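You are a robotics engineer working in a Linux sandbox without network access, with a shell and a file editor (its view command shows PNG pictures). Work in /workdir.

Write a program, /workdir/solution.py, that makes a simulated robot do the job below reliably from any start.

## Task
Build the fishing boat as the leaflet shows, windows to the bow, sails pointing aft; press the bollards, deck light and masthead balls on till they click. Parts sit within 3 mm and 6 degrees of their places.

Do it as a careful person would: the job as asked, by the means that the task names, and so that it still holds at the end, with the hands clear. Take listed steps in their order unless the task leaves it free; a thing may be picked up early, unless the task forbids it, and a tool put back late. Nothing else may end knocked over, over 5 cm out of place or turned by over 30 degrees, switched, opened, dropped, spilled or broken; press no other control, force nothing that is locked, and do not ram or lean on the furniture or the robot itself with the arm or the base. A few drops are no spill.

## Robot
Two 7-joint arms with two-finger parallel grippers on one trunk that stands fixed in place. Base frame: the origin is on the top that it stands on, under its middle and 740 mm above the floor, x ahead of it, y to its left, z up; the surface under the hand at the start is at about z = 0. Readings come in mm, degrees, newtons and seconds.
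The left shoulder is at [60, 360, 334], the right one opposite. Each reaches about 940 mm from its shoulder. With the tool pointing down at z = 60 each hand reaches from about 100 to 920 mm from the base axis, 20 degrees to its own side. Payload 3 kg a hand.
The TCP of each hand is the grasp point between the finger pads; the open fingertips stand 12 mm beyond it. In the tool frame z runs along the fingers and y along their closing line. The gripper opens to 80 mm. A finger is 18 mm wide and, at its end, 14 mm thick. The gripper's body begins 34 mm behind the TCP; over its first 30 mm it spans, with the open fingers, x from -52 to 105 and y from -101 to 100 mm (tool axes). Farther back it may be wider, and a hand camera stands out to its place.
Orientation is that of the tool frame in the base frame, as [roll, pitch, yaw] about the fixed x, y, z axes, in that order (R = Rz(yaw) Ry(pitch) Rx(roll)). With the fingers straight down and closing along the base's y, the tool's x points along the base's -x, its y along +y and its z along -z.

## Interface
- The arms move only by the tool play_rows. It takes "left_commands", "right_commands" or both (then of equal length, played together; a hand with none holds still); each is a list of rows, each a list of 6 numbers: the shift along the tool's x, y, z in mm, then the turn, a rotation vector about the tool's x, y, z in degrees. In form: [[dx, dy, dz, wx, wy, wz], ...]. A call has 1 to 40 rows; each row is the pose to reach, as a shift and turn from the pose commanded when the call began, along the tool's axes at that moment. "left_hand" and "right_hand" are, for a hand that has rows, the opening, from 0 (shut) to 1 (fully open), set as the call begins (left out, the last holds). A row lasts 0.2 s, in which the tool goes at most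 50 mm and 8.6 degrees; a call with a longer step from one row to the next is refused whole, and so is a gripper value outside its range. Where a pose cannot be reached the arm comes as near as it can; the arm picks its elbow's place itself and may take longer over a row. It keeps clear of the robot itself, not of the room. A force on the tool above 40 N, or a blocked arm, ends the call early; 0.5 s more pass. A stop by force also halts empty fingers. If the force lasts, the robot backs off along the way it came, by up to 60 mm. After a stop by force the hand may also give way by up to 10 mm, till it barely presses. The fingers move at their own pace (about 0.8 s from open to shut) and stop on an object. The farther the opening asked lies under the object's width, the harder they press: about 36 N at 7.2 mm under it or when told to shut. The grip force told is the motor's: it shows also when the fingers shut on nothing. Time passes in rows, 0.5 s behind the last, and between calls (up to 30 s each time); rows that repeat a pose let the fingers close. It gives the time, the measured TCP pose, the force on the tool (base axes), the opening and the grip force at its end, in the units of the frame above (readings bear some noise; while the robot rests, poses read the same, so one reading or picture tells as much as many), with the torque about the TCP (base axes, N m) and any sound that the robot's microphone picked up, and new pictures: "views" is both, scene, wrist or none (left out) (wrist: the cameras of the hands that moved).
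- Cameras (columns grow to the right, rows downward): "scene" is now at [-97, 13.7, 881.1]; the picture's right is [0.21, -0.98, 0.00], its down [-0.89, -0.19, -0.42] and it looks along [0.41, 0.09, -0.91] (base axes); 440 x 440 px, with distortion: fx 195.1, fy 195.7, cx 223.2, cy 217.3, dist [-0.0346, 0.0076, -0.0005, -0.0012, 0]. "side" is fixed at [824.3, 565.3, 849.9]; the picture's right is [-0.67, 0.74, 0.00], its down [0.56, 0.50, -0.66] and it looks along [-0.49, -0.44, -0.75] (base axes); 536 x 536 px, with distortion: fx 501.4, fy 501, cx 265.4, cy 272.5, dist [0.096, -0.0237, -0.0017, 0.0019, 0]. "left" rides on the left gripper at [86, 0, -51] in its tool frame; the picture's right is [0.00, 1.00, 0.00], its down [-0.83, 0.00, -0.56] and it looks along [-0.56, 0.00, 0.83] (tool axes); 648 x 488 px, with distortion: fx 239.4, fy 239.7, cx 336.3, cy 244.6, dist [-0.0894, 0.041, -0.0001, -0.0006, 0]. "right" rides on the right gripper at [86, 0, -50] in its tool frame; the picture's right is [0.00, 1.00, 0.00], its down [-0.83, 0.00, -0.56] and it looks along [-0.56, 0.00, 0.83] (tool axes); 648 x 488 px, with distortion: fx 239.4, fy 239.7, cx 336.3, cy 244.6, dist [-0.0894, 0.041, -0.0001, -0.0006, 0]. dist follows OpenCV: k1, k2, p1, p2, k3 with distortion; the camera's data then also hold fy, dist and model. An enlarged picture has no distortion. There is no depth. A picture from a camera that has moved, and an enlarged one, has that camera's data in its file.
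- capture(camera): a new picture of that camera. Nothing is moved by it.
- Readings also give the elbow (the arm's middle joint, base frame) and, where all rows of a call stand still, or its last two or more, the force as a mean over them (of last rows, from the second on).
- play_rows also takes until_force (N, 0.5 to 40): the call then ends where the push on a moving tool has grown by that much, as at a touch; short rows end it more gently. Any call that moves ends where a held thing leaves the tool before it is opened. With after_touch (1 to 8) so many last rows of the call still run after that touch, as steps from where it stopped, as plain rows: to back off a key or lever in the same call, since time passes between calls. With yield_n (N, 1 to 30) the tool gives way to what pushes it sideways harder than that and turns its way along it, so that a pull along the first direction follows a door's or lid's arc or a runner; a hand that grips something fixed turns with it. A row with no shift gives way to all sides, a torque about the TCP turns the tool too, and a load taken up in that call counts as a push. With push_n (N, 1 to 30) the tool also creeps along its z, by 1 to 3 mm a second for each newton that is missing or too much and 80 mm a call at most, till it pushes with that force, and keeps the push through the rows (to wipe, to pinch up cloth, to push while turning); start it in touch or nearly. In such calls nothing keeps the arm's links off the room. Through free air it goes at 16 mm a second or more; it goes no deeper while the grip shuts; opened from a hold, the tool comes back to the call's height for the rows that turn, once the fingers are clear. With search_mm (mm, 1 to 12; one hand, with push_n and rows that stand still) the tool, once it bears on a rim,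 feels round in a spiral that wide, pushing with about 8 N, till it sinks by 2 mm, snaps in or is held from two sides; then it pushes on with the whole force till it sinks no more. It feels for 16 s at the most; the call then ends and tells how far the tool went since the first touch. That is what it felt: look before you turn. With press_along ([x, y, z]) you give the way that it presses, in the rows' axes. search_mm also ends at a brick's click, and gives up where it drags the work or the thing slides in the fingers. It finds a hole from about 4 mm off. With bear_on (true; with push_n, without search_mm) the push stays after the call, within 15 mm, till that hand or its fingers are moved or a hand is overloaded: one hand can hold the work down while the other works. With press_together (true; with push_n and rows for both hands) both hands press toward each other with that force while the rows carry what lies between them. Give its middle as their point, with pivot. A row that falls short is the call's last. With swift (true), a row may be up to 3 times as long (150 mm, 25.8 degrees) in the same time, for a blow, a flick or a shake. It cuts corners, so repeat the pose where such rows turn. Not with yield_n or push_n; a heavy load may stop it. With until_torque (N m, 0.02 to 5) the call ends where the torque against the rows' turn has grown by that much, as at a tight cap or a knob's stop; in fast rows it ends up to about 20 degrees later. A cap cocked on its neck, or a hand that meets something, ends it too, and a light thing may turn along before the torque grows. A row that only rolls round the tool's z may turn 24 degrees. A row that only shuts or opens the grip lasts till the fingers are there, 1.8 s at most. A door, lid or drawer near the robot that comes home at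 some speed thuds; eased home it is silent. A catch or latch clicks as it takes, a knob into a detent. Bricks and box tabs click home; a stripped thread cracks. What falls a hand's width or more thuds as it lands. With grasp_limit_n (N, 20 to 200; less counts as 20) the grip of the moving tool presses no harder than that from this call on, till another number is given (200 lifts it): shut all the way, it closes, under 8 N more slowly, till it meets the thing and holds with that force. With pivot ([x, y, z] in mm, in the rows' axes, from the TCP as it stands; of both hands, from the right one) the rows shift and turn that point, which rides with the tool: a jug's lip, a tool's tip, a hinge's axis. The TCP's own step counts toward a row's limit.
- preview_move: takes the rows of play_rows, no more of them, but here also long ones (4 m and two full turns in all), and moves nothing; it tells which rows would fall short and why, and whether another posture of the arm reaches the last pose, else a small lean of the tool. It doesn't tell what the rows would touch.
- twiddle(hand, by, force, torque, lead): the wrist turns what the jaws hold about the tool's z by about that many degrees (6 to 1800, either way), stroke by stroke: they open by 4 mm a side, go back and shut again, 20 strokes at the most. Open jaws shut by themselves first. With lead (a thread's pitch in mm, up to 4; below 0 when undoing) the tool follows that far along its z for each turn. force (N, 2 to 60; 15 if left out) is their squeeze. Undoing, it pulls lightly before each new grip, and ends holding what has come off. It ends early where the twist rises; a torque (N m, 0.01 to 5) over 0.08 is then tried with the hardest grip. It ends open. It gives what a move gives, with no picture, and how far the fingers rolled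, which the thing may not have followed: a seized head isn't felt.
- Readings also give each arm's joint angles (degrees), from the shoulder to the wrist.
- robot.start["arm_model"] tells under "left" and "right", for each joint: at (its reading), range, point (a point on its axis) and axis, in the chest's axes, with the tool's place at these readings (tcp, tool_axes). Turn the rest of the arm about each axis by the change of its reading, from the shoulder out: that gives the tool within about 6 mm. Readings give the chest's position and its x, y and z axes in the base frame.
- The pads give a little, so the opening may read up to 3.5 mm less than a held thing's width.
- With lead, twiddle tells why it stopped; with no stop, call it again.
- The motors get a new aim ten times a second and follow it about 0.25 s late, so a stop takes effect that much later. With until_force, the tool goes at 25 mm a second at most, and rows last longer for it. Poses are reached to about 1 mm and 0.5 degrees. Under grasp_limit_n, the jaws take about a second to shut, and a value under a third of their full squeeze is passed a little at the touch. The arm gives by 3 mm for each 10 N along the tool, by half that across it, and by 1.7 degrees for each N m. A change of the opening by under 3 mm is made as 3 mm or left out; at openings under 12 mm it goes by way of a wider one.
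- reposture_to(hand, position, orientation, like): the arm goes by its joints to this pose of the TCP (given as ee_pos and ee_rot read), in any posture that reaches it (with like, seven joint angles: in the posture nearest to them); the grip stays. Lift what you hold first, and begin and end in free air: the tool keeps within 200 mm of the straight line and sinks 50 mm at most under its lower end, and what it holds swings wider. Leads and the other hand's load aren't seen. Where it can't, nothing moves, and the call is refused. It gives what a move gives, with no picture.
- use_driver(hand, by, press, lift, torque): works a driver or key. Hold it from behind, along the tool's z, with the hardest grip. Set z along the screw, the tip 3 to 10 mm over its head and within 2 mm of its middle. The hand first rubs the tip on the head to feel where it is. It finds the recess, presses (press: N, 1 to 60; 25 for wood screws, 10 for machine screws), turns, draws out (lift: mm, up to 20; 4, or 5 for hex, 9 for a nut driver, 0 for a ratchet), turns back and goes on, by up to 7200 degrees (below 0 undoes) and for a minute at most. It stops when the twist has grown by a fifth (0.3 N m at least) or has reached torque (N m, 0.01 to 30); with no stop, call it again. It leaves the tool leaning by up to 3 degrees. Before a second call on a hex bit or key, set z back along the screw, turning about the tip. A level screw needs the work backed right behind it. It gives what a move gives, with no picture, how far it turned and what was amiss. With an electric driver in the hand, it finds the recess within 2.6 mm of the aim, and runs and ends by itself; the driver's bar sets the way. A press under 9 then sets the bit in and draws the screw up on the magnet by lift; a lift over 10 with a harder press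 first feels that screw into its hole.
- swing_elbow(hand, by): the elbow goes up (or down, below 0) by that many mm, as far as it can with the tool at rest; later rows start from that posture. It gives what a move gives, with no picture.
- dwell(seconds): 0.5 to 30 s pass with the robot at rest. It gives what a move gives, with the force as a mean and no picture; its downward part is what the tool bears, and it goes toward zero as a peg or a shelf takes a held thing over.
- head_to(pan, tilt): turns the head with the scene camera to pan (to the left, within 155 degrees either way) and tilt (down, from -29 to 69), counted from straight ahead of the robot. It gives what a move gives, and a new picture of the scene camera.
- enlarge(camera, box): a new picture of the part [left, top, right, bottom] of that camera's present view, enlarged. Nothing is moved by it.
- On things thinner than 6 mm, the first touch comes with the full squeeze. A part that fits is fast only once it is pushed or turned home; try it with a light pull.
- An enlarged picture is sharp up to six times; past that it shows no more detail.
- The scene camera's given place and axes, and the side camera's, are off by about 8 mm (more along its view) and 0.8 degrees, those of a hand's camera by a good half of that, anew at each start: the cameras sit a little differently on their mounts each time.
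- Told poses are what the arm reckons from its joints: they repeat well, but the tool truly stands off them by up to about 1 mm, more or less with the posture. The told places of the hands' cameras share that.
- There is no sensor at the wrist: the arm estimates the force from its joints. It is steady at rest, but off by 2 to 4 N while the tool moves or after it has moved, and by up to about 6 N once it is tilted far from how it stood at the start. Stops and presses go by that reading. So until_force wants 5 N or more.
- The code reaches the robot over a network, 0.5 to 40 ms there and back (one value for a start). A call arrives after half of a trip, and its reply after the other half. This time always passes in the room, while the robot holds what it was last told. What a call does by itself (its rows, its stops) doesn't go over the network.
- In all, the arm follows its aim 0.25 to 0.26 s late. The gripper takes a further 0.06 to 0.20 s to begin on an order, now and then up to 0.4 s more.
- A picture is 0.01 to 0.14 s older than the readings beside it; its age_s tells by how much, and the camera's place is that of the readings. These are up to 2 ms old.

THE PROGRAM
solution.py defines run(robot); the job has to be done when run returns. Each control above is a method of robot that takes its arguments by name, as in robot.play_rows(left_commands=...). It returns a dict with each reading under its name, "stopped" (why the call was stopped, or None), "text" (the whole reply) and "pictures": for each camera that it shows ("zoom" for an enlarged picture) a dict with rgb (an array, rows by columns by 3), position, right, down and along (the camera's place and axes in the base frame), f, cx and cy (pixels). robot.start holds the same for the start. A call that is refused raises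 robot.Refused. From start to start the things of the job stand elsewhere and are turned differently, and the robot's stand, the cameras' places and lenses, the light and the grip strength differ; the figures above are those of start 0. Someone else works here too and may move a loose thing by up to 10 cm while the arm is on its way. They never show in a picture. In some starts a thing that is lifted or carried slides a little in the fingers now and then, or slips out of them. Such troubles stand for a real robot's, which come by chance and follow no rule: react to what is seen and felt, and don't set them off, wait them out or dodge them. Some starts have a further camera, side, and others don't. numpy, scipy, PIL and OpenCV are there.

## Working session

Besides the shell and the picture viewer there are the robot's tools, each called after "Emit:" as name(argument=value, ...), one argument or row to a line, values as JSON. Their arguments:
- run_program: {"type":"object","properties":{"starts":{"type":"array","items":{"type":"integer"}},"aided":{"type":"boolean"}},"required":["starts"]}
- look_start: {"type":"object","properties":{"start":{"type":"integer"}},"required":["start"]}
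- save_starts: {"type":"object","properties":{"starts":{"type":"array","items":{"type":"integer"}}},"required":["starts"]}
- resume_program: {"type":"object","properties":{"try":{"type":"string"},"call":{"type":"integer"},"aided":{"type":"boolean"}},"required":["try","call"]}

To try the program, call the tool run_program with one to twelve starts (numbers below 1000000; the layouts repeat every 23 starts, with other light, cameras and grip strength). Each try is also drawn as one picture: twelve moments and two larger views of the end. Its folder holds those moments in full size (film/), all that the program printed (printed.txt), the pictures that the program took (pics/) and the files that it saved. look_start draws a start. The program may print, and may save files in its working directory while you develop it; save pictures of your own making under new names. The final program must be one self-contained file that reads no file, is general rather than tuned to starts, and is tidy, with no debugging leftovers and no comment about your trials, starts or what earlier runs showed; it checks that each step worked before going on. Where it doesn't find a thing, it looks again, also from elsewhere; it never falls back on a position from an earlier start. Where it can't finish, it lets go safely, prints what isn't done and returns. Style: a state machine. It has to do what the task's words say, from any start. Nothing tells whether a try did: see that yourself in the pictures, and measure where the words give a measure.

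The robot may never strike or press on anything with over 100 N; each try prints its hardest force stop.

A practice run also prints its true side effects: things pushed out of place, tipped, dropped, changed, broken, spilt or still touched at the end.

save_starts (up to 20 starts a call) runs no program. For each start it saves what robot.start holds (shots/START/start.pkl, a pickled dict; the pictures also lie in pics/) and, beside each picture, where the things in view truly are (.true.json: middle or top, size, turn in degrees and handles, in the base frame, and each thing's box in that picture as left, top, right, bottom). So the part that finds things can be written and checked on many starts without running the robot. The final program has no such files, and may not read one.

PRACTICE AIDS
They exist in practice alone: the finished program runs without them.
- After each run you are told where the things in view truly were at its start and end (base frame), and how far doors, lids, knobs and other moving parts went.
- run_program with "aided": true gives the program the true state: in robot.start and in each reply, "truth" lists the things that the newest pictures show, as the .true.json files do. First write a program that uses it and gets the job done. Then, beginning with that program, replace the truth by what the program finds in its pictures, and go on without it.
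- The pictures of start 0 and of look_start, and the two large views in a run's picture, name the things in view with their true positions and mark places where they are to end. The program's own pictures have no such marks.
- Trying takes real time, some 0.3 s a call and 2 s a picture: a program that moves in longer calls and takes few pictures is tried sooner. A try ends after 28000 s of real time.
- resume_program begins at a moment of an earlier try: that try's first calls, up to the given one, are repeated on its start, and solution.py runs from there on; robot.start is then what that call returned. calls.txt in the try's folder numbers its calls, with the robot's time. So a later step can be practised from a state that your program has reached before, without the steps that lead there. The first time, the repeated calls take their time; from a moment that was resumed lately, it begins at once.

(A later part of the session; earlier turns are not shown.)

Emit:
resume_program(
  try="053_start1044",
  call=313,
  aided=true,
)

```text
start 1044: the program ran to its end; ended at 506 s after 15 calls; force stops 0; side effects: boat roof is still touched; picture: runs/055_start1044/film.png
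truly, at the start (base frame, mm): boat hull middle [272.0, 96.0, 68.0], turned -88.0 degrees; deckhouse middle [323.0, -319.0, 13.0], turned 134.0 degrees; wheelhouse middle [41.0, -188.0, 16.0], turned -138.0 degrees; cabin roof middle [280.0, -149.0, 8.0], turned 18.0 degrees; red side lamp middle [514.0, 158.0, 9.0], turned -64.0 degrees; green side lamp middle [265.0, 398.0, 9.0], turned -100.0 degrees; smokestack middle [375.0, -156.0, 23.0], turned 108.0 degrees; teal fish load middle [465.0, -163.0, 12.0], turned 118.0 degrees; orange fish load middle [563.0, -292.0, 12.0], turned 23.0 degrees; winch drum middle [144.0, -209.0, 11.0], turned 142.0 degrees; mast middle [415.0, 346.0, 82.0], turned -88.0 degrees; orange sail middle [343.0, 379.0, 54.0], turned -88.0 degrees; mast middle [408.0, 496.0, 82.0], turned -88.0 degrees; white sail middle [339.0, 483.0, 48.0], turned -88.0 degrees; mast collar middle [171.0, 358.0, 8.0], turned -156.0 degrees; deck light middle [465.0, 156.0, 8.0], turned 172.0 degrees
truly, at the end (base frame, mm): boat hull middle [270.0, 61.0, 68.0], turned -88.0 degrees; deckhouse middle [268.0, 128.0, 75.0], turned -88.0 degrees; wheelhouse middle [269.0, 105.0, 104.0], turned -88.0 degrees; cabin roof middle [282.0, -149.0, 84.0], turned 18.0 degrees; red side lamp middle [514.0, 158.0, 9.0], turned -64.0 degrees; green side lamp middle [265.0, 398.0, 9.0], turned -100.0 degrees; smokestack middle [267.0, 152.0, 111.0], turned 174.0 degrees; teal fish load middle [269.0, 50.0, 74.0], turned 92.0 degrees; orange fish load middle [272.0, 11.0, 74.0], turned 92.0 degrees; winch drum middle [273.0, -78.0, 73.0], turned -148.0 degrees; mast middle [415.0, 346.0, 82.0], turned -88.0 degrees; orange sail middle [343.0, 379.0, 54.0],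 turned -88.0 degrees; mast middle [408.0, 496.0, 82.0], turned -88.0 degrees; white sail middle [339.0, 483.0, 48.0], turned -88.0 degrees; mast collar middle [171.0, 358.0, 8.0], turned -156.0 degrees; deck light middle [465.0, 156.0, 8.0], turned 172.0 degrees
start ([280.9, -150.7, 90.2], [-2.1, -0.2, -1.0], None) [{'name': 'orange fish load', 'centre': [271.0, 10.0, 74.0], 'yaw': 92.0, 'tilt': 0, 'foot_top_z': [62.0, 86.0]}]
mid ([282.0, -150.0, 49.3], [-0.6, 1.0, 1.2], None) [{'name': 'orange fish load', 'centre': [271.0, 10.0, 74.0], 'yaw': 92.0, 'tilt': 0, 'foot_top_z': [62.0, 86.0]}]
low ([282.7, -150.0, 14.0], [-2.5, 0.4, -0.1], None) [{'name': 'orange fish load', 'centre': [271.0, 10.0, 74.0], 'yaw': 92.0, 'tilt': 0, 'foot_top_z': [62.0, 86.0]}]
shut ([282.8, -150.0, 13.9], [-2.5, 0.4, -0.1], None) [{'name': 'orange fish load', 'centre': [271.0, 10.0, 74.0], 'yaw': 92.0, 'tilt': 0, 'foot_top_z': [62.0, 86.0]}]
lift ([282.7, -149.7, 90.7], [1.0, -0.3, -2.1], None) [{'name': 'orange fish load', 'centre': [272.0, 11.0, 74.0], 'yaw': 92.0, 'tilt': 0, 'foot_top_z': [62.0, 86.0]}]
```

```bash
cd /workdir && python3 build.py && cat src/g_plan.py
```

```text
# ---------------------------------------------------------------- choosing hand, grip and postures

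APPROACH = 75.0         # a hand comes straight down on a part from this high, and goes up again
HOVER = 25.0            # a held part waits this high over its peg
HAND_ROOM = 8.0         # what a hand likes to have round it among things
LEEWAY = 2.5            # how much of its margin it gives up where there is no other way
PICK_PLAY, RELEASE_PLAY = 12.0, 7.0     # how much wider than the part the fingers open
PAD_MIDDLE = frame([0, 0, 4])
TILTS = (0, 15, -15, 28, -28, 40, -40, 50, -50, 62, -62, 75, 90)
MOST_PICKS = 4000       # how many picks are tried for a step before it is taken that there is no way
DETOUR = 15.0           # the cost of having to take a part a second time
HULL_SLIDE, HULL_TURN = 40.0, 20.0      # how far the hull is moved and turned where it shuts a part in
RIM_OPENING = 68.0      # the fingers' opening round the rim of its hold
# A way to take a part: the tool's pose in the base frame, in the part's axes, and there once the fingers have shut.
PICK = np.dtype([("cost", float), ("tool", float, (4, 4)), ("stance", float, (4, 4)), ("grip", float, (4, 4)),
                 ("width", float), ("opening", float), ("lean", float), ("dip", float), ("sound", bool)])


@dataclass
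class Reach:
    """A tool pose that an arm can take, with the posture from which it comes straight down to it."""

    arm: Arm
    cost: float
    index: int
    pose: np.ndarray
    posture: np.ndarray


@dataclass
class Targets:
    """Poses in which a part may be let go, with their costs and the heights of the ways down to them."""

    poses: np.ndarray
    costs: np.ndarray
    heights: np.ndarray
    rests: np.ndarray = None    # for those on the table: the poses that the part settles into

    @property
    def aside(self):
        return self.rests is not None

    def raised(self, by):
        return Targets(raised(self.poses, by), self.costs, self.heights, self.rests)


@dataclass
class Transfer:
    """How to take a part from where it is to a target."""

    part: Thing
    targets: Targets
    cost: float
    hold: np.void           # a PICK
    pick: Reach
    place: Reach
    idle: np.ndarray        # the other arm's posture meanwhile


def likenesses(kind):
    """The turns that leave a part looking the same."""
    return np.array([frame(yaw=yaw) for yaw in np.arange(0, 360, kind.period or 15)])


def aligned(kind, pose, like):
    """The pose, turned about its own z as near to `like` as leaves the part looking the same."""
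    turn = inverse(pose) @ like
    yaw = math.degrees(math.atan2(turn[1, 0] - turn[0, 1], turn[0, 0] + turn[1, 1]))
    return pose @ frame(yaw=kind.period * round(yaw / kind.period) if kind.period else yaw)


def tippings(shape, rest):
    """Poses on an edge of its foot, from which a part falls back into that rest."""
    corners, poses = carry(rest, shape.corners), []
    for way in circle(1, 0, count=4):
        edge = (corners[corners[:, 2] < 1] @ way).max()
        lean = min(0.7 * math.degrees(math.atan2(edge, carry(rest, shape.middle)[2])), 40)
        pose = frame(edge * way, rotation=spin(lean * np.cross(UP, way))) @ frame(-edge * way) @ rest
        poses.append(shifted(pose, -carry(pose, shape.corners)[:, 2].min() * UP))
    return poses


def slant(poses):
    """How far from straight down the fingers point."""
    return np.degrees(np.arccos(np.clip(-poses[..., 2, 2], -1, 1)))


def hand_bottoms(poses, openings):
    """How low the hand reaches at the tool poses, its margin included."""
    centres = hand_centres(poses, np.broadcast_to(openings, len(poses)))
    return np.min(centres[..., 2] - HAND["radius"] - HAND["room"], 1)


def letting_go(poses, widths, aside):
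    """Tool poses for letting go of a part, raised where the hand would meet the table; and what each costs."""
    drops = np.maximum(0.5 - hand_bottoms(poses, widths + RELEASE_PLAY), 0)
    useless = (slant(poses) > 95) | (np.abs(poses[:, 2, 1]) > 0.3) | (drops > 12 * aside)
    return raised(poses, drops), np.where(useless, np.inf, drops ** 2 / 6)


def awkwardness(arm, q):
    tight = np.maximum(25 - np.minimum(q - arm.low, arm.high - q), 0)
    return (np.sum(tight ** 2, -1) / 200 + np.maximum(60 - q[..., 3], 0) / 6
            + np.abs(q[..., 2]) / 45 + np.abs(q[..., 4]) / 70 + 3 * (np.abs(q[..., 4]) > 90))


def pad_overlaps(grips, reach, heights):
    """Along how many mm of a side's height the pads bear within `reach` of its middle; the grips are in its axes."""
    overlaps = []
    for inwards in (-3, 0, 3):
        along = np.clip(grips[:, 0, 3] + inwards, -reach, reach)[:, None]
        points = np.stack(np.broadcast_arrays(along, 0, np.arange(*heights, 0.5)), -1) - grips[:, None, :3, 3]
        x, _, z = np.moveaxis(points @ grips[:, :3, :3], -1, 0)
        overlaps.append(0.5 * np.sum((np.abs(x) < 8) & (z > -4.5) & (z < 10.5), 1))
    return np.max(overlaps, 0)


def level_sides(part):
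    """The sides across which the fingers can close about level: (the part's like pose, side, the tool's yaw)."""
    found, sides = {}, [*part.kind.sides, *(side for side in part.kind.flatwise if (part.pose @ side.axes)[2, 0] > 0.9)]
    for steepest, turn, side, flip in itertools.product((0.15, 0.35), likenesses(part.kind), sides, (0, 180)):
        x, y, z = (part.pose @ turn @ side.axes)[:3, 1]
        yaw = math.degrees(math.atan2(-x, y)) + flip
        if abs(z) < steepest:
            found.setdefault(round(yaw / 5) % 72, (part.pose @ turn, side, yaw))
    return list(found.values())


def picks(kind, like, side, yaw, options, rough=False):
    """The picks by one side of a part, raised where the hand would meet what the part rests on.

    options: rows of (tilt, height, offset, lean, roll, skew, shift). With a lean, the hand comes down aslant; with the
    last three, the fingers push the part into line as they shut. A rough pick may pinch a round part off its middle.
    """
    axes, width, length, heights, swing = side.axes, side.width, side.length, side.heights, abs(side.swing)
    tilt, height, offset, lean, roll, skew, shift = options.T
    none = np.zeros(len(options))
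    _, across, rise = (frame(yaw=-yaw) @ like @ axes)[:3, 1]
    slope = math.degrees(math.atan(rise / across)) * (abs(rise) > (0.06 if length > 3 else 0.15))
    aims = nudges(np.c_[carry(like @ axes, np.c_[offset, none, height]), none, none, none + yaw])
    aims = aims @ frame(rotation=spin([slope, 0, 0]))
    tilted = frame(rotation=FINGERS_DOWN) @ nudges(np.outer(tilt, np.eye(6)[4])) @ inverse(PAD_MIDDLE)
    askew = nudges(np.outer(skew, np.eye(6)[5])) @ nudges(np.c_[none, shift, none, roll, none, none])
    opening = (width + PICK_PLAY + 2 * np.abs(shift) + np.hypot(roll, skew) * (0.15 + width / 200) + 0.6 * swing
               + 0.5 * abs(slope))
    found = np.zeros(len(options), PICK)
    found["width"], found["opening"] = width, np.minimum(opening, 80)
    floor = carry(like, kind.shape.corners)[:, 2].min()
    aims = raised(aims, np.maximum(floor + 1 - hand_bottoms(aims @ askew @ tilted, found["opening"]), 0))
    found["tool"] = aims @ askew @ tilted
    found["stance"] = inverse(like) @ found["tool"]
    found["grip"] = inverse(like @ frame(yaw=side.swing)) @ aims @ tilted
    higher_pad = raised(aims, (width / 2 + np.abs(shift)) * np.abs(np.radians(roll))) @ tilted
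    flank = length / 2 - 2 - width / 100 * np.abs(skew) - 0.3 * np.abs(shift)   # its end swings away as it lines up
    overlap, pinch = (pad_overlaps(inverse(like @ axes) @ higher_pad, np.maximum(flank, reach), heights)
                      for reach in (0, 0.15 * width * (rough and not length)))
    flaw = np.maximum(side.bite - np.maximum(overlap, pinch), 0) + np.maximum(opening - 84, 0)
    cocked = (side.dip > 0) * (np.abs(tilt) + np.hypot(roll, skew))     # a cloth would turn flush with the fingertip
    found["sound"], found["lean"], found["dip"] = (flaw == 0) & (rough | (cocked == 0)), lean, side.dip
    unusual = 0.3 * (axes[1, 1] < 1) if length else 5 * np.sqrt(1 - axes[1, 1])
    spinning = np.maximum(np.abs(offset) - flank - 2 if length else np.abs(skew) - 15, 0)   # it may spin out instead
    found["cost"] = (np.abs(tilt) / 7 + np.abs(height - np.clip(side.holds[0], *heights)) / 7 + unusual
                     + np.abs(offset) / (3 + length / 6) + np.maximum(9 - overlap, 0) / 1.5 + 10 * flaw + cocked / 3
                     + np.hypot(roll, skew) / 6 + np.abs(shift) / 6 + spinning / 2 + lean + (swing + abs(slope)) / 4)
    return found


def crowding(room, enough=HAND_ROOM):
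    """What a lack of room costs."""
    return 0.4 * (enough - room) + 4 * np.maximum(-room, 0)


class Planner:
    """Finds reaches and transfers that keep clear of the world."""

    def __init__(self, world):
        self.world = world
        self.picks_left = np.inf    # how many more may be tried for the question in hand

    def rests(self, arm):
        """Postures with the hand drawn up out of the way, the best first."""
        q = np.array([(turn, lean, 0, 105, 0, 75 - lean, -45) for turn in (0, -40, 25, -80, 50)
                      for lean in (-45, -25, -5)], float)
        bulk = arm.bulk[arm.bulk["link"] > 1]
        return q[self.world.room(arm.centres(q, bulk), bulk) > TRAVEL_ROOM - 1]

    def idles(self, arm):
        """A few such postures for the other arm."""
        return self.rests(self.world.other(arm))[::3]

    def parking(self, arm, idle):
        """What it costs to bring the other arm into the posture `idle`."""
        return np.abs(idle - self.world.postures[self.world.other(arm)]).max() / 100

    def hand_room(self, poses, heights, openings, skip=(), enough=HAND_ROOM, lean=0.0):
        """The least room that a hand has as it comes down to each tool pose; it may end right over something."""
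        heights, openings, lean = (np.broadcast_to(value, len(poses)) for value in (heights, openings, lean))
        room = np.full(len(poses), enough)
        for share in fractions(heights, 13) ** 1.4:
            alive = np.flatnonzero(room > -LEEWAY)
            centres = hand_centres(raised(poses[alive], share * heights[alive], lean[alive]), openings[alive])
            found = self.world.room(centres, HAND, skip, enough)
            counts = (found < 0) | (share * heights[alive] > 10) | (heights[alive] == 0)
            room[alive] = np.where(counts, np.minimum(room[alive], found), room[alive])
        return room

    def hand_costs(self, poses, heights, openings, skip=(), enough=HAND_ROOM):
        """For each tool pose, what the hand's lack of room costs; infinite if it can't come down to it."""
        room = self.hand_room(poses, heights, openings, skip, enough)
        return np.where(room >= 0, crowding(room, enough), np.inf)

    def reach(self, arm, poses, costs, heights, skip=(), idle=None, near=None, limit=np.inf, lean=0.0):
        """The cheapest of the tool poses to which the arm can come straight down from those heights."""
        heights, lean = (np.broadcast_to(value, len(poses)) for value in (heights, lean))
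        usable = np.flatnonzero(costs < limit)
        index, q = arm.postures(poses[usable])
        index = usable[index]
        near = self.world.postures[arm] if near is None else near
        cost = costs[index] + awkwardness(arm, q) + np.abs(q - near).max(1) / 120
        order = np.flatnonzero((cost < limit) & (arm.slack(q) > 5))
        order = order[np.argsort(cost[order])]
        order = np.r_[order[:24], order[24::1 + len(order) // 600]]
        for some in np.split(order, range(24, len(order), 150)) if len(order) else ():
            at, room = q[some], self.world.arm_room(arm, q[some], arm.bulk, skip, idle)
            for share in fractions(heights, 30)[1:]:
                some, at, room = some[room > -LEEWAY], at[room > -LEEWAY], room[room > -LEEWAY]
                if len(some):
                    ahead = arm.follow(at, raised(poses, share * heights, lean)[index[some]])
                    smooth = (np.abs(ahead - at).max(1) < 16) & (arm.slack(ahead) > 4)
                    at = np.where(smooth[:, None], ahead, at)
                    room = np.minimum(room, np.where(smooth, self.world.arm_room(arm, at, arm.bulk, skip, idle), -99))
            total = np.where((room > -LEEWAY) & self.world.untried(arm, at, 20),
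                             cost[some] + 0.4 * crowding(room, TRAVEL_ROOM), np.inf)
            if np.isfinite(total).any():
                best = total.argmin()
                return Reach(arm, total[best], index[some[best]], poses[index[some[best]]], at[best])
        return None

    def viewpoint(self, arm, point, distance, slants=(10, 25, 40), skip=(), side=None, idle=None):
        """A reach from which the hand's camera has the point in free view; `side` is the way to look from."""
        sight = CAMERA_MOUNT[:3, 3] + distance * CAMERA_MOUNT[:3, :3] @ unit([0, -0.1, 1])
        options = grid(np.array(slants, float), np.arange(0.0, 360, 20))
        poses = np.array([tool_pose(point, yaw, 28 - aslant) @ frame(-sight) for aslant, yaw in options])
        eyes = (poses @ CAMERA_MOUNT)[:, :3, 3]
        costs = np.abs(options[:, 0] - slants[0]) / 15 + 2.5 * self.hand_costs(poses, 0, 80, enough=TRAVEL_ROOM)
        if side is not None:
            costs += 4 * (1 - unit((eyes - point)[:, :2]) @ unit(side))
        screens = self.world.screens(skip)
        costs += [10 * screened(eye, np.array([point], float), screens, 6)[0] for eye in eyes]
        return self.reach(arm, poses, costs, 0, idle=idle)

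    def prod(self, arm, part, idle):
        """A reach that puts the shut fingertips on top of a part."""
        top = carry(part.pose, part.shape.high * UP) + 3 * UP
        options = grid([0.0, 10.0, -10.0], np.arange(0.0, 360, 15))
        poses = np.array([tool_pose(top, yaw, tilt) @ frame([0, 0, -FINGERTIP]) for tilt, yaw in options])
        costs = np.abs(options[:, 0]) / 4 + self.hand_costs(poses, APPROACH, 0, [part])
        return self.reach(arm, poses, costs, APPROACH, [part], idle)

    def rim_grip(self, arm, idle):
        """A reach that puts the fingers round the rim of the hull's hold."""
        options = grid(span(24, 8), [0.0, 180.0])
        poses = self.world.hull.pose @ [tool_pose([HOLD + x, 0, DECK + FINGERTIP + 2], yaw) for x, yaw in options]
        costs = np.abs(options[:, 0] + 16) / 16 + self.hand_costs(poses, APPROACH, RIM_OPENING)
        return self.reach(arm, poses, costs, APPROACH, idle=idle)

    def seats(self, step):
        """The targets on the boat for a step. A sail may first go on its mast turned, to be taken anew from there."""
        turns = likenesses(step.kind)
        detours = np.zeros(len(turns))
        if step.kind.swivels and self.world.parts[step].parent is not self.world.hull:
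            turns, detours = [frame(yaw=yaw) for yaw in (0, 50, -50, 100, -100, 150, -150)], [0, *[DETOUR] * 6]
        early = np.repeat(np.array(step.early, float), len(turns))
        poses = np.tile(self.world.hull.pose @ frame(step.seat) @ turns, (len(step.early), 1, 1))
        return Targets(raised(poses, early), early / 12 + np.tile(detours, len(step.early)),
                       np.maximum(step.slide + HOVER - early, 50))

    def free_spots(self, part, bare):
        """The targets on the table, out of the bare points, that leave the most room to take the part again."""
        world = self.world
        bare = bare[world.on_table(bare, 90) & (bare[:, 0] > 120)]
        away = np.linalg.norm(bare[:, :2] - part.pose[:2, 3], axis=1)
        low = world.clearance(bare + 10 * UP, part.shape.radius + 50, [part]) - part.shape.radius
        worth = low + 0.5 * world.clearance(bare + 100 * UP, 150, [part]) - away / 30
        for arm in world.arms:
            worth -= np.maximum(np.abs(np.linalg.norm((bare - arm.shoulder)[:, :2], axis=1) - 500) - 200, 0) / 8
        worth[(low < 12) | (away < 30)] = -np.inf
        rests = part.kind.rests if lean_of(part.pose) > 60 else part.kind.usual_rests
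        rests = [rest @ turn for rest, _ in rests if lean_of(rest) < 112 or min(lean_of(rest), lean_of(part.pose)) > 150
                 for turn in (np.eye(4), frame(yaw=180))[:1 + (lean_of(rest) > 45 and part.kind.period < 360)]]
        ways = [(rest, rest, lean_of(rest) / 8) for rest in rests]
        ways += [(pose, rest, lean_of(rest) / 8 + 3) for rest in rests if lean_of(rest) < lean_of(part.pose) - 45
                 for pose in tippings(part.shape, rest)]
        found, most = [], worth.max(initial=-np.inf)
        while np.isfinite(worth).any() and len(found) < 5 * 12 * len(ways):
            spot = bare[worth.argmax()]
            found += [(frame(spot, yaw) @ pose, frame(spot, yaw) @ rest, cost + (most - worth.max()) / 5)
                      for pose, rest, cost in ways for yaw in range(0, 360, 30)]
            worth[np.linalg.norm(bare - spot, axis=1) < 110] = -np.inf
        poses, rests = (np.reshape([way[k] for way in found], (-1, 4, 4)) for k in (0, 1))
        return Targets(poses, np.array([way[2] for way in found]), np.full(len(found), APPROACH), rests)

    def placing(self, arm, part, hold, targets, idle=None, near=None, limit=np.inf):
        """The best reach that puts the held part on one of the targets."""
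        poses, costs = letting_go(targets.poses @ hold["grip"], hold["width"], targets.aside)
        costs += targets.costs
        some = costs < limit
        costs[some] += self.hand_costs(poses[some], targets.heights[some], hold["width"] + RELEASE_PLAY, [part])
        some = costs < limit
        costs[some] += np.where(self.hand_room(poses[some], 0, hold["width"], [part]) < -0.5, np.inf, 0)
        return self.reach(arm, poses, costs, targets.heights, [part], idle, near, limit)

    def lift(self, part):
        """How far a part has to be lifted to come free."""
        fitted = [step for step, own in self.world.parts.items() if own is part and part.parent is self.world.hull]
        return max([APPROACH, *(step.slide + HOVER for step in fitted)])

    def square_picks(self, part):
        """The picks that hold a part squarely, in groups of one grip."""
        found = np.concatenate([
            picks(part.kind, like, side, yaw, grid(TILTS, side.holds, span(0.3 * side.length - 4, 8), *[[0]] * 4))
            for like, side, yaw in level_sides(part)] or [np.zeros(0, PICK)])
        found = found[found["sound"]]
        found["cost"] += self.hand_costs(found["tool"], self.lift(part), found["opening"])
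        found = found[np.isfinite(found["cost"])]
        grips = np.unique(found["grip"].round(1) + 0.0, axis=0, return_inverse=True)[1].ravel()
        return [found[grips == k] for k in np.unique(grips)]

    def rough_picks(self, part, targets):
        """Picks that are good enough to set a part aside on those targets, in groups; bred from random ones."""
        random, found = np.random.default_rng(0), [np.zeros(0, PICK)]
        sides = level_sides(part)
        for like, side, yaw in sides:
            length, (low, high) = side.length, side.heights
            bounds = np.array([(-36, low - 5, -length / 2 - 9, 0, -16, -42, -28),
                               (66, high + 8, length / 2 + 9, 1.4, 16, 42, 28)])
            parents = max(12, 200 // len(sides))
            options = random.uniform(*bounds, (30 * parents, 7))
            options[:, 3] *= random.random(len(options))
            options[:, 4:] *= random.random((len(options), 3)) < 0.5
            for scatter in 0.08 * 0.85 ** np.arange(12):
                tried = picks(part.kind, like, side, yaw, options, rough=True)
                room = self.hand_room(tried["tool"], APPROACH, tried["opening"], lean=tried["lean"])
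                tried["cost"] += crowding(room)
                found.append(tried[tried["sound"] & (room > -LEEWAY)])
                options = np.repeat(options[np.argsort(tried["cost"])[:parents]], 10, 0)
                change = random.normal(0, scatter, options.shape) * (random.random(options.shape) < 0.5)
                options = np.clip(options + change * np.ptp(bounds, axis=0), *bounds)
        found = np.concatenate(found)
        found = found[np.argsort(found["cost"])]
        found = found[np.sort(np.unique(np.round(7 * found["tool"][:, :3, :3]) + 0.0, axis=0, return_index=True)[1])]
        outlook = np.full(len(found), np.inf)
        for k in np.unique(targets.poses[:, 2].round(1) + 0.0, axis=0, return_index=True)[1]:
            costs = letting_go(targets.poses[k] @ found["grip"], found["width"], True)[1]
            outlook = np.minimum(outlook, found["cost"] + costs + targets.costs[k])
        found = found[np.argsort(outlook)[:np.isfinite(outlook).sum()]]
        return [found[k:k + 30] for k in range(0, len(found), 30)]

    def transfer(self, part, targets, groups=None):
        """The cheapest way to bring the part to one of the targets, or None."""
        best = None
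        groups = sorted(self.square_picks(part) if groups is None else groups, key=lambda group: group["cost"].min())
        rests = {arm: self.idles(arm) for arm in self.world.arms}
        for choice, group, arm in itertools.product(range(4), groups, self.world.arms):
            if choice >= len(rests[arm]) or (choice and best and best.cost < 16):
                continue
            idle = rests[arm][choice]
            base = 2 * choice + self.parking(arm, idle)
            spare = (best.cost if best else np.inf) - base
            if spare < group["cost"].min() + 2 or self.picks_left <= 0:
                continue
            self.picks_left -= 1
            pick = self.reach(arm, group["tool"], group["cost"], self.lift(part), [part], idle, limit=spare - 1,
                              lean=group["lean"])
            if pick:
                hold = group[pick.index].copy()
                place = self.placing(arm, part, hold, targets, idle, pick.posture, spare - pick.cost)
                if place and pick.cost + place.cost < spare:
                    best = Transfer(part, targets, base + pick.cost + place.cost, hold, pick, place, idle)
        return best

    def fitting(self, step):
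        """The cheapest transfer that puts a step's part on the boat, in its place or fit to be set straight."""
        part, targets, hull = self.world.parts[step], self.seats(step), self.world.hull
        while True:
            transfer = self.transfer(part, targets)
            if transfer is None or targets.costs[transfer.place.index] < DETOUR:
                return transfer
            turned = targets.poses[transfer.place.index]
            with self.world.supposing({part: (turned, hull)}):
                if self.fitting(step):
                    return transfer
            targets.costs[targets.poses[:, :3, 0] @ turned[:3, 0] > 0.99] = np.inf

    def ahead(self, todo, step):
        """The world as it will be when that step's turn has come."""
        hull = self.world.hull
        return self.world.supposing({self.world.parts[earlier]: (hull.pose @ frame(earlier.seat), hull)
                                     for earlier in todo[:todo.index(step)]})

    def staging(self, todo, step, bare, twice=True):
        """A transfer that sets a step's part down where it can be taken to its seat, or else be set down once more."""
        part, stopovers = self.world.parts[step], []
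        targets = self.free_spots(part, bare)
        groups = self.rough_picks(part, targets)
        for _ in range(8):
            transfer = self.transfer(part, targets, groups)
            if transfer is None:
                break
            rest = targets.rests[transfer.place.index]
            with self.ahead(todo, step), self.world.supposing({part: (rest, None)}):
                if self.fitting(step):
                    return transfer
            stopovers.append((transfer, rest))
            near = np.linalg.norm(targets.rests[:, :3, 3] - rest[:3, 3], axis=1) < 60
            alike = np.abs(targets.rests[:, :3, :3] - rest[:3, :3])[..., 2 * (not part.kind.period)].max(1) < 0.7
            targets.costs[near] += np.where(alike[near], np.inf, 2)
            targets.costs[np.abs(targets.rests[:, 2, :3] @ rest[2, :3]) > 0.9] += 3 * (lean_of(rest) > 45)
        for transfer, rest in stopovers[:3 * twice]:
            with self.world.supposing({part: (rest, None)}):
                if self.staging(todo, step, bare, twice=False):
                    return transfer
        return None

    def cost_aside(self, part, bare):
        targets = self.free_spots(part, bare)
        transfer = self.transfer(part, targets, self.rough_picks(part, targets))
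        return transfer.cost if transfer else np.inf

    def boxed_in(self, todo, step, bare):
        """Whether a step's part will be out of the hands' reach, or much harder to take, when its turn comes."""
        part = self.world.parts[step]
        with self.ahead(todo, step):
            if self.fitting(step):
                return False
            later = self.cost_aside(part, bare)
        return later == np.inf or self.cost_aside(part, bare) < later - 3

    def alone(self, part):
        """The world without the other parts."""
        return self.world.supposing({other: (frame(-1000 * UP), None)
                                     for other in self.world.parts.values() if other is not part})

    def stuck(self, todo, step, bare):
        """Whether a step can't be done even by setting its part aside while no other part is in the way."""
        with self.ahead(todo, step):
            if self.fitting(step):
                return False
        with self.alone(self.world.parts[step]):
            return not self.staging(todo, step, bare)

    def better_berth(self, todo, part, bare):
        """A pose near by for the hull in which it leaves most room round a part, and no step is stuck; or None."""
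        world, hull, skin = self.world, self.world.hull, HULL.shape.surface(8)
        if not any(self.rim_grip(arm, idle) for arm in world.arms for idle in self.idles(arm)):
            return None
        found = []
        for shift, turn in itertools.product(circle(HULL_SLIDE, 0, count=12), (0, HULL_TURN, -HULL_TURN)):
            way = [shifted(hull.pose, share * shift) @ frame(yaw=share * turn) for share in (0.5, 1)]
            if all(world.clearance(carry(pose, skin), 10, world.riders(hull)).min() > 8 for pose in way):
                with self.alone(part), world.supposing({hull: (way[-1], None)}):
                    found.append((self.cost_aside(part, bare) + abs(turn) / 20, way[-1]))
        for cost, pose in sorted(found, key=lambda option: option[0])[:6]:
            with world.supposing({hull: (pose, None)}):
                if cost < np.inf and not any(self.stuck(todo, step, bare) for step in todo):
                    return pose
        return None
```

```bash
cd /workdir && sed -n 60,237p src/h_hand.py; grep -n "def raised" -A12 src/a_geometry.py; grep -n "def distance" -B22 -A14 src/b_shapes.py; grep -n "def surface" -A10 src/b_shapes.py
```

```text
    def call(self, control, **arguments):
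        try:
            return getattr(self.robot, control)(**arguments)
        except self.robot.Refused as refusal:
            raise Blocked(str(refusal)) from refusal

    def spheres(self):
        """The arm with what it holds."""
        points = carry(inverse(self.grip), self.load.shape.surface(16)) if self.load else []
        held = np.array([(TOOL, point, 1, 0, 5, 0) for point in points], SPHERE)
        return np.concatenate([self.arm.opened(self.opening), held])

    def stands_at(self, posture):
        return np.abs(posture - self.world.postures[self.arm]).max() < 5 and gap(self.pose, self.arm.tool(posture)) < 2

    def travel(self, posture):
        """Goes to a posture along a route that keeps clear of the world, and by another where that one fails."""
        if self.stands_at(posture):
            return
        for _ in range(6):
            router = Router(self.world, self.arm, posture, self.spheres(), [self.load])
            route, self.astray = router.find(), False
            if route is None:
                break
            if all(self.swing(goal, router) for goal in route):
                return
        raise Blocked(f"no free way for the {self.name} arm")

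    def swing(self, goal, router):
        """Goes straight in the joints, by stages; tells whether the robot took them all and the way stayed clear."""
        start = self.world.postures[self.arm]
        line = np.linspace(start, goal, 2 + int(np.abs(goal - start)[:6].max() / 12.5))[1:]
        while len(line):
            stages = list(dict.fromkeys(min(stage, len(line) - 1) for stage in (3, 1, 5)))
            if self.astray and not router.clear(self.world.postures[self.arm], line[stages[0]]):
                return False
            taken = next((stage for stage in stages if self.reposture(line[stage])), None)
            if taken is None and not self.creep(line[0]):
                self.world.refused[self.arm].append(line[0])
                return False
            line = line[(taken or 0) + 1:]
        return True

    def creep(self, q):
        """Follows the tool's path to a posture near by in rows, which may come closer to the robot's own body."""
        start = self.world.postures[self.arm]
        count = 1 + int(np.abs(q - start) @ np.maximum(LEVERS / 30, 0.125))
        rows = [six_of(inverse(self.arm.tool(start)) @ self.arm.tool(stop)).tolist()
                for stop in np.linspace(start, q, min(count, 40) + 1)[1:]]
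        self.play(rows, until_force=15)
        return gap(self.pose, self.arm.tool(q)) < 4

    def reposture(self, q):
        """Goes to a posture near by; tells whether the robot took it."""
        pose, before = self.arm.tool(q), self.world.postures[self.arm]
        orientation = Rotation.from_matrix(pose[:3, :3]).as_euler("xyz", degrees=True)
        try:
            reply = self.robot.reposture_to(hand=self.name, position=pose[:3, 3].tolist(),
                                            orientation=orientation.tolist(), like=q.tolist())
        except self.robot.Refused:
            return False
        self.world.trails[self.arm] = [*self.world.trails[self.arm][-5:], before]
        self.note(reply)
        self.astray = np.abs(q - self.world.postures[self.arm]).max() > 4
        if gap(self.pose, pose) > 8:
            self.world.refused[self.arm].append(q)
            raise Blocked(f"the {self.name} arm stopped on its way: {reply['stopped']}")
        return True

    def rows(self, goal, step):
        way = inverse(self.pose) @ goal
        whole = np.r_[way[:3, 3], spin_of(way)]
        count = math.ceil(max(np.linalg.norm(whole[:3]) / step, np.linalg.norm(whole[3:]) / 6, 1))
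        return np.linspace(0, whole, min(count, 40) + 1)[1:].tolist()

    def play(self, rows, opening=None, **options):
        options[f"{self.name}_commands"] = rows
        if opening is not None:
            options[f"{self.name}_hand"] = float(np.clip(opening / 80, 0, 1))
        return self.note(self.call("play_rows", **options))

    def glide(self, goal, step=20.0, opening=None, **options):
        """Goes in a straight line, `step` mm a row; tells whether it arrived."""
        stopped = self.play(self.rows(goal, step), opening, **options)["stopped"]
        return gap(self.pose, goal) < (2 if stopped else 5)

    def grope(self, goal, step, force):
        """Glides till it arrives or gets no farther, since a light force also shows now and then in free air."""
        for _ in range(4):
            start = self.pose
            if self.glide(goal, step, until_force=force) or gap(start, self.pose) < 2:
                break

    def dive(self, lean=0.0):
        """Notes from where it is going down among things."""
        self.way_out, self.lean = self.pose[2, 3], lean

    def grasp(self, part, pose, hold):
        """Shuts the fingers on a part that lies at that pose; tells whether they hold something of its width."""
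        if hold["dip"]:
            self.glide(raised(self.pose, -hold["dip"]), 1, until_force=5)
        self.play(STANDSTILL, 0)
        if not -4.5 < self.opening - hold["width"] < 3:
            return False
        astray = six_of(inverse(pose @ hold["stance"]) @ self.pose)
        self.grip = self.first_grip = hold["grip"] @ nudge(astray * [1, 0, 1, 0, 1, 0])
        self.load, self.held_width, self.clicked = part, self.opening, False
        self.stand(self.pose)
        return True

    def still_holds(self):
        """Lets the fingers shut after a slip; tells whether the part has only twisted between them."""
        self.held_width = 0.0
        self.play(STANDSTILL, 0)
        self.held_width = self.opening
        return self.opening > 1.2

    def release(self, opening):
        self.load = None
        self.play(STANDSTILL, opening)

    def let_go(self, opening, pose, parent=None):
        """Leaves the held part at that pose, and goes straight up to the height that it came from."""
        self.load.put(pose, parent)
        self.release(opening)
        self.withdraw()

    def withdraw(self, **options):
        """Goes straight up out from among things; tells whether it got there."""
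        rise = self.way_out - self.pose[2, 3]
        free = rise < 1 or self.glide(raised(self.pose, rise, self.lean), 12, **options)
        self.way_out = -np.inf
        return free

    def tare(self):
        """Notes what the force reads after a free move downwards."""
        self.idle_force = self.force

    def jog(self, shift):
        """Moves the aim by a shift in the base frame; tells whether the robot stopped, and gave way, instead."""
        return self.play([[*(shift @ self.pose[:3, :3]), 0.0, 0.0, 0.0]])["stopped"]

    def press(self, force, travel):
        """Pushes down by small steps till it hears a click, reaches that force or has sunk that far; then eases off.

        It gives way to the sideways force that comes from the arm's bending.
        """
        start = aim = self.pose[2, 3]
        for _ in range(26):
            push = self.force - self.idle_force
            if self.clicked or push[2] > force or start - self.pose[2, 3] > travel:
                break
            if self.jog([*(0.15 * push[:2]), -PRESS_STEP]):
                return
            aim -= PRESS_STEP
        self.jog(0.8 * max(self.pose[2, 3] - aim, 0) * UP)

    def look(self, points=None, margin=0.0):
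        """A picture: the camera's whole view, or the part of it that shows base-frame points with a margin."""
        if points is None:
            picture = self.call("capture", camera=self.name)["pictures"][self.name]
        else:
            whole, points = View(self.lens), np.atleast_2d(points)
            whole.pose = self.pose @ self.mount @ self.correction
            ways = circle(1, 0, count=4) @ whole.pose[:3, :3].T
            pixels = whole.project(np.r_[(points[:, None] + margin * ways).reshape(-1, 3),
                                         points.mean(0) + NARROWEST_VIEW * ways])
            size = whole.size * np.clip(np.max(np.ptp(pixels, axis=0) / whole.size), 1 / 6, 1)
            corner = np.clip((pixels.min(0) + pixels.max(0) - size) / 2, 0, whole.size - size)
            box = np.r_[corner, corner + size].round().astype(int).tolist()
            picture = self.call("enlarge", camera=self.name, box=box)["pictures"]["zoom"]
        view = View(picture, self.correction)
        view.tool = view.told @ inverse(self.mount)
        view.robot = [self.world.beads(self.arm, False), self.world.beads(self.world.other(self.arm)),
                      (PALM, view.tool), *((FINGER, view.tool @ pose) for pose in finger_poses(self.opening))]
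        self.stand(view.tool)
        return view.balance(self.green)
49:def raised(poses, heights, lean=0.0):
50-    """The poses moved up; with a lean, they also draw back against the way that their z points."""
51-    way = UP - np.asarray(lean)[..., None] * poses[..., :3, 2] * [1, 1, 0]
52-    return shifted(poses, np.asarray(heights)[..., None] * way)
53-
54-
55-def inverse(pose):
56-    return frame(-pose[:3, 3] @ pose[:3, :3], rotation=pose[:3, :3].T)
57-
58-
59-def carry(pose, points):
60-    """Points taken from a pose's own axes into its parent's."""
61-    return np.asarray(points, float) @ pose[:3, :3].T + pose[:3, 3]
99-        """Points about that far apart on all faces."""
100-        found = []
101-        for rings in self.solids:
102-            ends = [np.tile(ring.mean(0), (1, len(ring), 1)) for ring in rings[[0, -1]]]
103-            stack = np.concatenate([ends[0], rings, ends[1]])
104-            for a, b in itertools.pairwise(stack):
105-                strips = np.linspace(a, b, 2 + int(np.linalg.norm(a - b, axis=1).max() / spacing))
106-                ahead = np.roll(strips, -1, 1)
107-                found.append(np.linspace(strips, ahead, 2 + int(np.abs(strips - ahead).max() / spacing)).reshape(-1, 3))
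108-        found = np.concatenate(found)
109-        return found[np.unique(np.round(found / (0.7 * spacing)), axis=0, return_index=True)[1]]
110-
111-    @functools.cached_property
112-    def _field(self):
113-        """The distance to the surface, in cells, on a grid round the shape."""
114-        points = (self.surface(0.8 * self.grain) - self.low + FIELD_MARGIN) / self.grain
115-        owner = np.full(np.ceil((self.high - self.low + 2 * FIELD_MARGIN) / self.grain).astype(int) + 1, -1, np.int32)
116-        owner[tuple(points.round().astype(int).T)] = np.arange(len(points))
117-        owner = owner[tuple(ndimage.distance_transform_edt(owner < 0, return_distances=False, return_indices=True))]
118-        nodes = np.indices(owner.shape, sparse=True)
119-        return np.sqrt(sum((nodes[k] - points[owner, k]) ** 2 for k in range(3))).astype(np.float32)
120-
121:    def distance(self, points):
122-        """From each point to the surface; beyond the grid, somewhat less."""
123-        inside = np.clip(points, self.low - FIELD_MARGIN, self.high + FIELD_MARGIN)
124-        cells = (inside - self.low + FIELD_MARGIN) / self.grain
125-        within = self.grain * ndimage.map_coordinates(self._field, cells.T, order=1, mode="nearest")
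126-        beyond = np.abs(points - inside)
127-        return np.sqrt(within ** 2 + np.sum(beyond * (beyond + 2 * FIELD_MARGIN), 1))
128-
129-
130-@dataclass
131-class Beads:
132-    """Spheres that stand in for an arm where it hides things."""
133-
134-    centres: np.ndarray
135-    radii: np.ndarray
98:    def surface(self, spacing):
99-        """Points about that far apart on all faces."""
100-        found = []
101-        for rings in self.solids:
102-            ends = [np.tile(ring.mean(0), (1, len(ring), 1)) for ring in rings[[0, -1]]]
103-            stack = np.concatenate([ends[0], rings, ends[1]])
104-            for a, b in itertools.pairwise(stack):
105-                strips = np.linspace(a, b, 2 + int(np.linalg.norm(a - b, axis=1).max() / spacing))
106-                ahead = np.roll(strips, -1, 1)
107-                found.append(np.linspace(strips, ahead, 2 + int(np.abs(strips - ahead).max() / spacing)).reshape(-1, 3))
108-        found = np.concatenate(found)
```

```bash
cd /workdir && sed -n 110,173p src/e_arm.py; sed -n 40,48p src/a_geometry.py; grep -n "def circle" -A5 src/*.py; sed -n 1,94p src/f_world.py; grep -n "def faced" -B1 -A22 src/i_scout.py; grep -n "def forget_moved" -A18 src/i_scout.py; grep -n "def loose" -A6 src/i_scout.py; grep -n "def missing" -A4 src/i_scout.py
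```

```text
    def links(self, q):
        """Axes (n, 7, 3, 3) and origins (n, 7, 3) of the links behind the seven joints; the last is the tool."""
        q = np.atleast_2d(q)
        axes = [rotations(2, self.side * q[:, 0])]
        for k in range(1, 7):
            axes.append(axes[-1] @ (rotations(1, q[:, k]) if k % 2 else rotations(2, self.side * q[:, k])))
        shoulder = np.tile(self.shoulder, (len(q), 1))
        elbow = shoulder + axes[2] @ UPPER_ARM
        wrist = elbow + axes[3] @ FOREARM
        origins = [shoulder, shoulder, shoulder, elbow, wrist, wrist, wrist + axes[5] @ WRIST_TO_TOOL]
        return np.stack(axes, 1), np.stack(origins, 1)

    def tool(self, q):
        axes, origins = self.links(q)
        return frame(origins[0, 6], rotation=axes[0, 6])

    def slack(self, q):
        """How far the posture is from a joint's end, or from where the wrist locks."""
        locked = np.hypot((np.abs(q[..., 4]) - 90) / 2, q[..., 5]) - 6
        return np.minimum(np.minimum(q - self.low, self.high - q).min(-1), locked)

    def postures(self, poses, step=4.0):
        """All postures for the tool poses, the last joint taken in steps: (index of the pose, posture)."""
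        last = np.arange(self.low[6] + step, self.high[6], step)
        index = np.repeat(np.arange(len(poses)), len(last))
        q7 = np.tile(last, len(poses))
        axes6 = poses[index, :3, :3] @ rotations(2, -self.side * q7)
        reach = poses[index, :3, 3] - axes6 @ WRIST_TO_TOOL - self.shoulder
        upper, fore = np.linalg.norm(UPPER_ARM), np.linalg.norm(FOREARM)
        crook = math.degrees(math.atan2(UPPER_ARM[0], UPPER_ARM[2]) - math.atan2(FOREARM[0], FOREARM[2]))
        with np.errstate(invalid="ignore"):
            q4 = crook + np.degrees(np.arccos((np.sum(reach ** 2, 1) - upper ** 2 - fore ** 2) / (2 * upper * fore)))
            in4 = rotations(1, -q4) @ UPPER_ARM + FOREARM
            in6 = np.einsum("nij,ni->nj", axes6, reach)
            roll = np.degrees(np.arcsin(-in6[:, 1] / in4[:, 0]))
        found = []
        for q5 in (roll, wrap(180 - roll)):
            q6 = np.degrees(np.arctan2(in4[:, 0] * np.cos(np.radians(q5)), in4[:, 2])
                            - np.arctan2(in6[:, 0], in6[:, 2]))
            axes3 = axes6 @ rotations(1, -q6) @ rotations(2, -q5) @ rotations(1, -q4)
            for way in (1, -1):
                q1 = np.degrees(np.arctan2(way * axes3[:, 1, 2], way * axes3[:, 0, 2]))
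                q2 = way * np.degrees(np.arccos(np.clip(axes3[:, 2, 2], -1, 1)))
                q3 = np.degrees(np.arctan2(way * axes3[:, 2, 1], -way * axes3[:, 2, 0]))
                found.append(np.c_[self.side * q1, q2, self.side * q3, q4, self.side * q5, wrap(q6 - 70) + 70, q7])
        found = np.concatenate(found)
        possible = self.slack(found) > 0
        return np.tile(index, 4)[possible], found[possible]

    def follow(self, q, poses):
        """The postures that the least joint motion leads to, from q to nearby poses; NaN where there is none."""
        q = np.array(q, float, ndmin=2)
        for _ in range(5):
            axes, origins = self.links(q)
            tool = origins[:, 6]
            spins = np.stack([axes[:, k, :, 1] if k % 2 else self.side * axes[:, k, :, 2] for k in range(7)], 1)
            jacobian = np.concatenate([np.cross(spins, tool[:, None] - origins), 200 * spins], 2).transpose(0, 2, 1)
            miss = np.c_[poses[..., :3, 3] - tool,
                         100 * np.cross(axes[:, 6], poses[..., :3, :3], axisa=-2, axisb=-2).sum(1)]
            damped = jacobian @ jacobian.transpose(0, 2, 1) + 25 * np.eye(6)
            q = q + np.degrees(np.einsum("nij,ni->nj", jacobian, np.linalg.solve(damped, miss[..., None])[..., 0]))
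        q[~(np.linalg.norm(miss, axis=1) < 1.0)] = np.nan
        return q



def shifted(poses, by):
    """The poses moved along the base axes."""
    out = np.array(poses, float)
    out[..., :3, 3] += by
    return out


src/b_shapes.py:7:def circle(radius, z, x=0.0, y=0.0, count=32):
src/b_shapes.py-8-    around = np.arange(count) * 2 * math.pi / count
src/b_shapes.py-9-    return np.c_[x + radius * np.cos(around), y + radius * np.sin(around), np.full(count, float(z))]
src/b_shapes.py-10-
src/b_shapes.py-11-
src/b_shapes.py-12-def rectangle(length, width, z, x=0.0, y=0.0):

# ---------------------------------------------------------------- what stands in the arms' way

TRAVEL_ROOM = 20.0                                      # kept free round a travelling arm
BODY_FOOT = 28.0                                        # the robot keeps its berth from itself above this height
LEVERS = np.array([11, 11, 8, 9, 4, 4, 1.8])            # about how many mm a degree of each joint moves the hand


@dataclass(eq=False)
class Thing:
    """Something in the scene. `local` is its pose on its parent, or None while its place is unknown."""

    kind: Kind
    local: np.ndarray = None
    parent: "Thing" = None
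    evidence: float = 0.0       # how many edge points bore out its pose

    @property
    def shape(self):
        return self.kind.shape

    @property
    def pose(self):
        if self.parent is None or self.local is None:
            return self.local
        return None if self.parent.pose is None else self.parent.pose @ self.local

    def put(self, pose, parent=None):
        self.local, self.parent = pose if parent is None else inverse(parent.pose) @ pose, parent


def fixture(solids, pose=np.eye(4)):
    return Thing(Kind(Shape(plain=solids, grain=5)), pose)


def separation(a, a_radii, b, b_radii):
    """The least gaps (n) between two sets of spheres whose centres are (n, i, 3) and (n or 1, j, 3)."""
    squares = np.sum(a ** 2, -1)[:, :, None] + np.sum(b ** 2, -1)[:, None] - 2 * a @ b.transpose(0, 2, 1)
    return (np.sqrt(np.maximum(squares, 0)) - a_radii[:, None] - b_radii).min((1, 2))


class World:
    """The robot, the room and the things on the table, as far as they are known."""

    def __init__(self, start):
        self.arms = [Arm(name, start) for name in ("right", "left")]
        self.postures, self.openings = {}, {}
        self.trails = {arm: [] for arm in self.arms}     # postures that each arm has lately passed through
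        self.refused = {arm: [] for arm in self.arms}    # postures that have proved to be of no use
        head = np.asarray(start["pictures"]["scene"]["position"], float)
        post = np.linspace(circle(22, 100, count=12), circle(40, head[2], head[0], head[1], count=12), 4)
        base = [lathe([(74, 0), (70, 70), (58, 140)]), block(165, 194, 0, 20, -72), block(150, 150, 0, 85, -55)]
        self.fixtures = [*(fixture(base, frame(arm.shoulder * [1, 1, 0])) for arm in self.arms),
                         fixture([lathe([(53, 0), (53, 36), (36, 86)]), block(168, 58, 85, 103, -11), post[:3]])]
        # What the robot takes for its own body, as upright rods with round ends: x, y, radius, bottom, top.
        rods = np.array([(0, 0, 72.5, 0, 120), (-50, 0, 74, 78, 78), (0, 0, 66, 138, 138), (0, 0, 55, 138, 205)])
        self.body = [(0, 0, 8, 0, 600), *(rod + [*arm.shoulder[:2], 0, 0, 0] for arm in self.arms for rod in rods)]
        self.head = fixture([post[2:], block(160, 160, head[2] - 80, head[2] + 80, head[0], head[1])])
        self.hull, self.rack, self.leaflet = Thing(HULL), Thing(RACK), Thing(LEAFLET)
        self.parts = {step: Thing(step.kind, frame(step.racked), self.rack) if step.racked else Thing(step.kind)
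                      for step in STEPS}
        self.clutter = []
        self.table = np.array([[-100.0, -600.0], [750.0, 600.0]])    # its near right and far left corners
        self.unknown = 230.0                                         # things not yet seen may stand this high

    @property
    def complete(self):
        """Whether the place of every part is known."""
        return all(part.pose is not None for part in self.parts.values())

    def things(self, skip=()):
        every = [self.head, *self.fixtures, *self.clutter, self.hull, self.rack, self.leaflet, *self.parts.values()]
        return [thing for thing in every if thing not in skip and thing.pose is not None]

    def riders(self, thing):
        """The thing and all that it carries."""
        return [thing, *(rider for part in self.parts.values() if part.parent is thing for rider in self.riders(part))]

    def laden(self, thing):
        """A thing together with the low parts that have been fitted to it: those things, and their joint shape."""
        steps = tuple(step for step, part in self.parts.items() if part.parent is thing and not step.racked)
        return [thing, *(self.parts[step] for step in steps)], boat_shape(steps) if steps else thing.shape

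    def seat(self, step):
        """Where a step's part is to sit: on the hull, or on the part that carries it."""
        if step.on is None or self.parts[step.on].parent is not self.hull:
            return self.hull.pose @ frame(step.seat)
        return self.parts[step.on].pose @ frame(np.subtract(step.seat, step.on.seat))

    def floors(self):
        """The things on which a part may come to lie, with the heights of their tops."""
        boxes = [(part, step.seat[2] + step.kind.grippable[1]) for step, part in self.parts.items()
                 if part.parent is self.hull and len(step.kind.widths) == 2]
        return [(self.hull, DECK), (self.rack, RACK_TOP), *boxes]
364-
365:    def faced(self, views, part, pose):
366-        """The pose or its lookalike, as the part's tokens say; in doubt, the way that it was known to stand."""
367-        def vote(way):
368-            alike = np.zeros(3) if part.pose is None else np.sum(way[:3, :3] * part.pose[:3, :3], 0).round()
369-            return facing(views, part.kind, way) + 0.05 * (alike[2] + alike[0] * (part.kind.period == 360))
370-
371-        return max([pose, *self.lookalikes(part.kind, pose)], key=vote)
372-
373-    def plainly_faced(self, views, part):
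374-        """Whether the part's tokens, if it has any, rule out that it stands another way round."""
375-        kind = part.kind
376-        rivals = [facing(views, kind, way) for way in self.lookalikes(kind, part.pose) if kind.tokens]
377-        return facing(views, kind, part.pose) > max(rivals, default=-np.inf) + 0.3
378-
379-    def identify(self, hand, point, radius):
380-        """Looks closely at a spot, and notes the part that lies there; tells whether there was one."""
381-        view, floor = hand.look(point, 1.1 * radius + 12), round(point[2] - SPOT_HEIGHT)
382-        view.screens = self.world.screens([*self.loose(hand), *self.world.clutter])
383-        around = point + grid(span(radius + 2, 1), span(radius + 2, 1), [0.0])
384-        around = around[view.shows(around, self.world.screens(self.world.clutter))]
385-        kinds = [step.kind for step in self.missing()] if floor else [part.kind for part in self.loose(hand)]
386-        sightings = [examine(view, kind, point, 6 + max(0.4 * kind.shape.radius, radius - 0.7 * kind.shape.radius),
387-                             self.rests(kind), floor, kind in self.tumbled)
316:    def forget_moved(self, view, hand):
317-        """Forgets the place of a loose part where the picture shows the bare table instead."""
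318-        for part in self.loose(hand):
319-            if part.pose is not None and np.linalg.norm(part.pose[:3, 3] - view.eye) < 450:
320-                points = carry(part.pose, (part.shape.corners + part.shape.middle) / 2)
321-                shown = view.shows(points, self.world.screens([part]), 3)
322-                if shown.mean() > 0.7 and view.sample(view.mask("table"), points[shown]).mean() > 0.8:
323-                    part.local = None
324-
325-    def patches(self, view, foreign, floor, counts):
326-        """A halved picture's patches of a part's size, of the floor's points that count: (point, radius)."""
327-        where = np.argwhere(foreign)
328-        points = view.ground(2.0 * where[:, ::-1], floor + SPOT_HEIGHT * bool(floor))
329-        rays = points - view.eye
330-        asked = np.linalg.norm(rays[:, :2], axis=1) < -1.6 * rays[:, 2]
331-        asked[asked] = counts(points[asked])
332-        asked[asked] = view.shows(points[asked], self.world.screens(), 3.5)
333-        foreign[tuple(where.T)] = asked
334-        labels, count = ndimage.label(ndimage.binary_dilation(foreign))
307:    def loose(self, hand=None):
308-        """The parts that are not on the rack, on the boat or in that hand."""
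309-        return [part for part in self.world.parts.values()
310-                if part.parent is None and (hand is None or part is not hand.load)]
311-
312-    def missing(self):
313-        """The steps whose parts have been lost and not found again."""
312:    def missing(self):
313-        """The steps whose parts have been lost and not found again."""
314-        return [step for step in STEPS if step in self.lost and self.world.parts[step].pose is None]
315-
316-    def forget_moved(self, view, hand):
```

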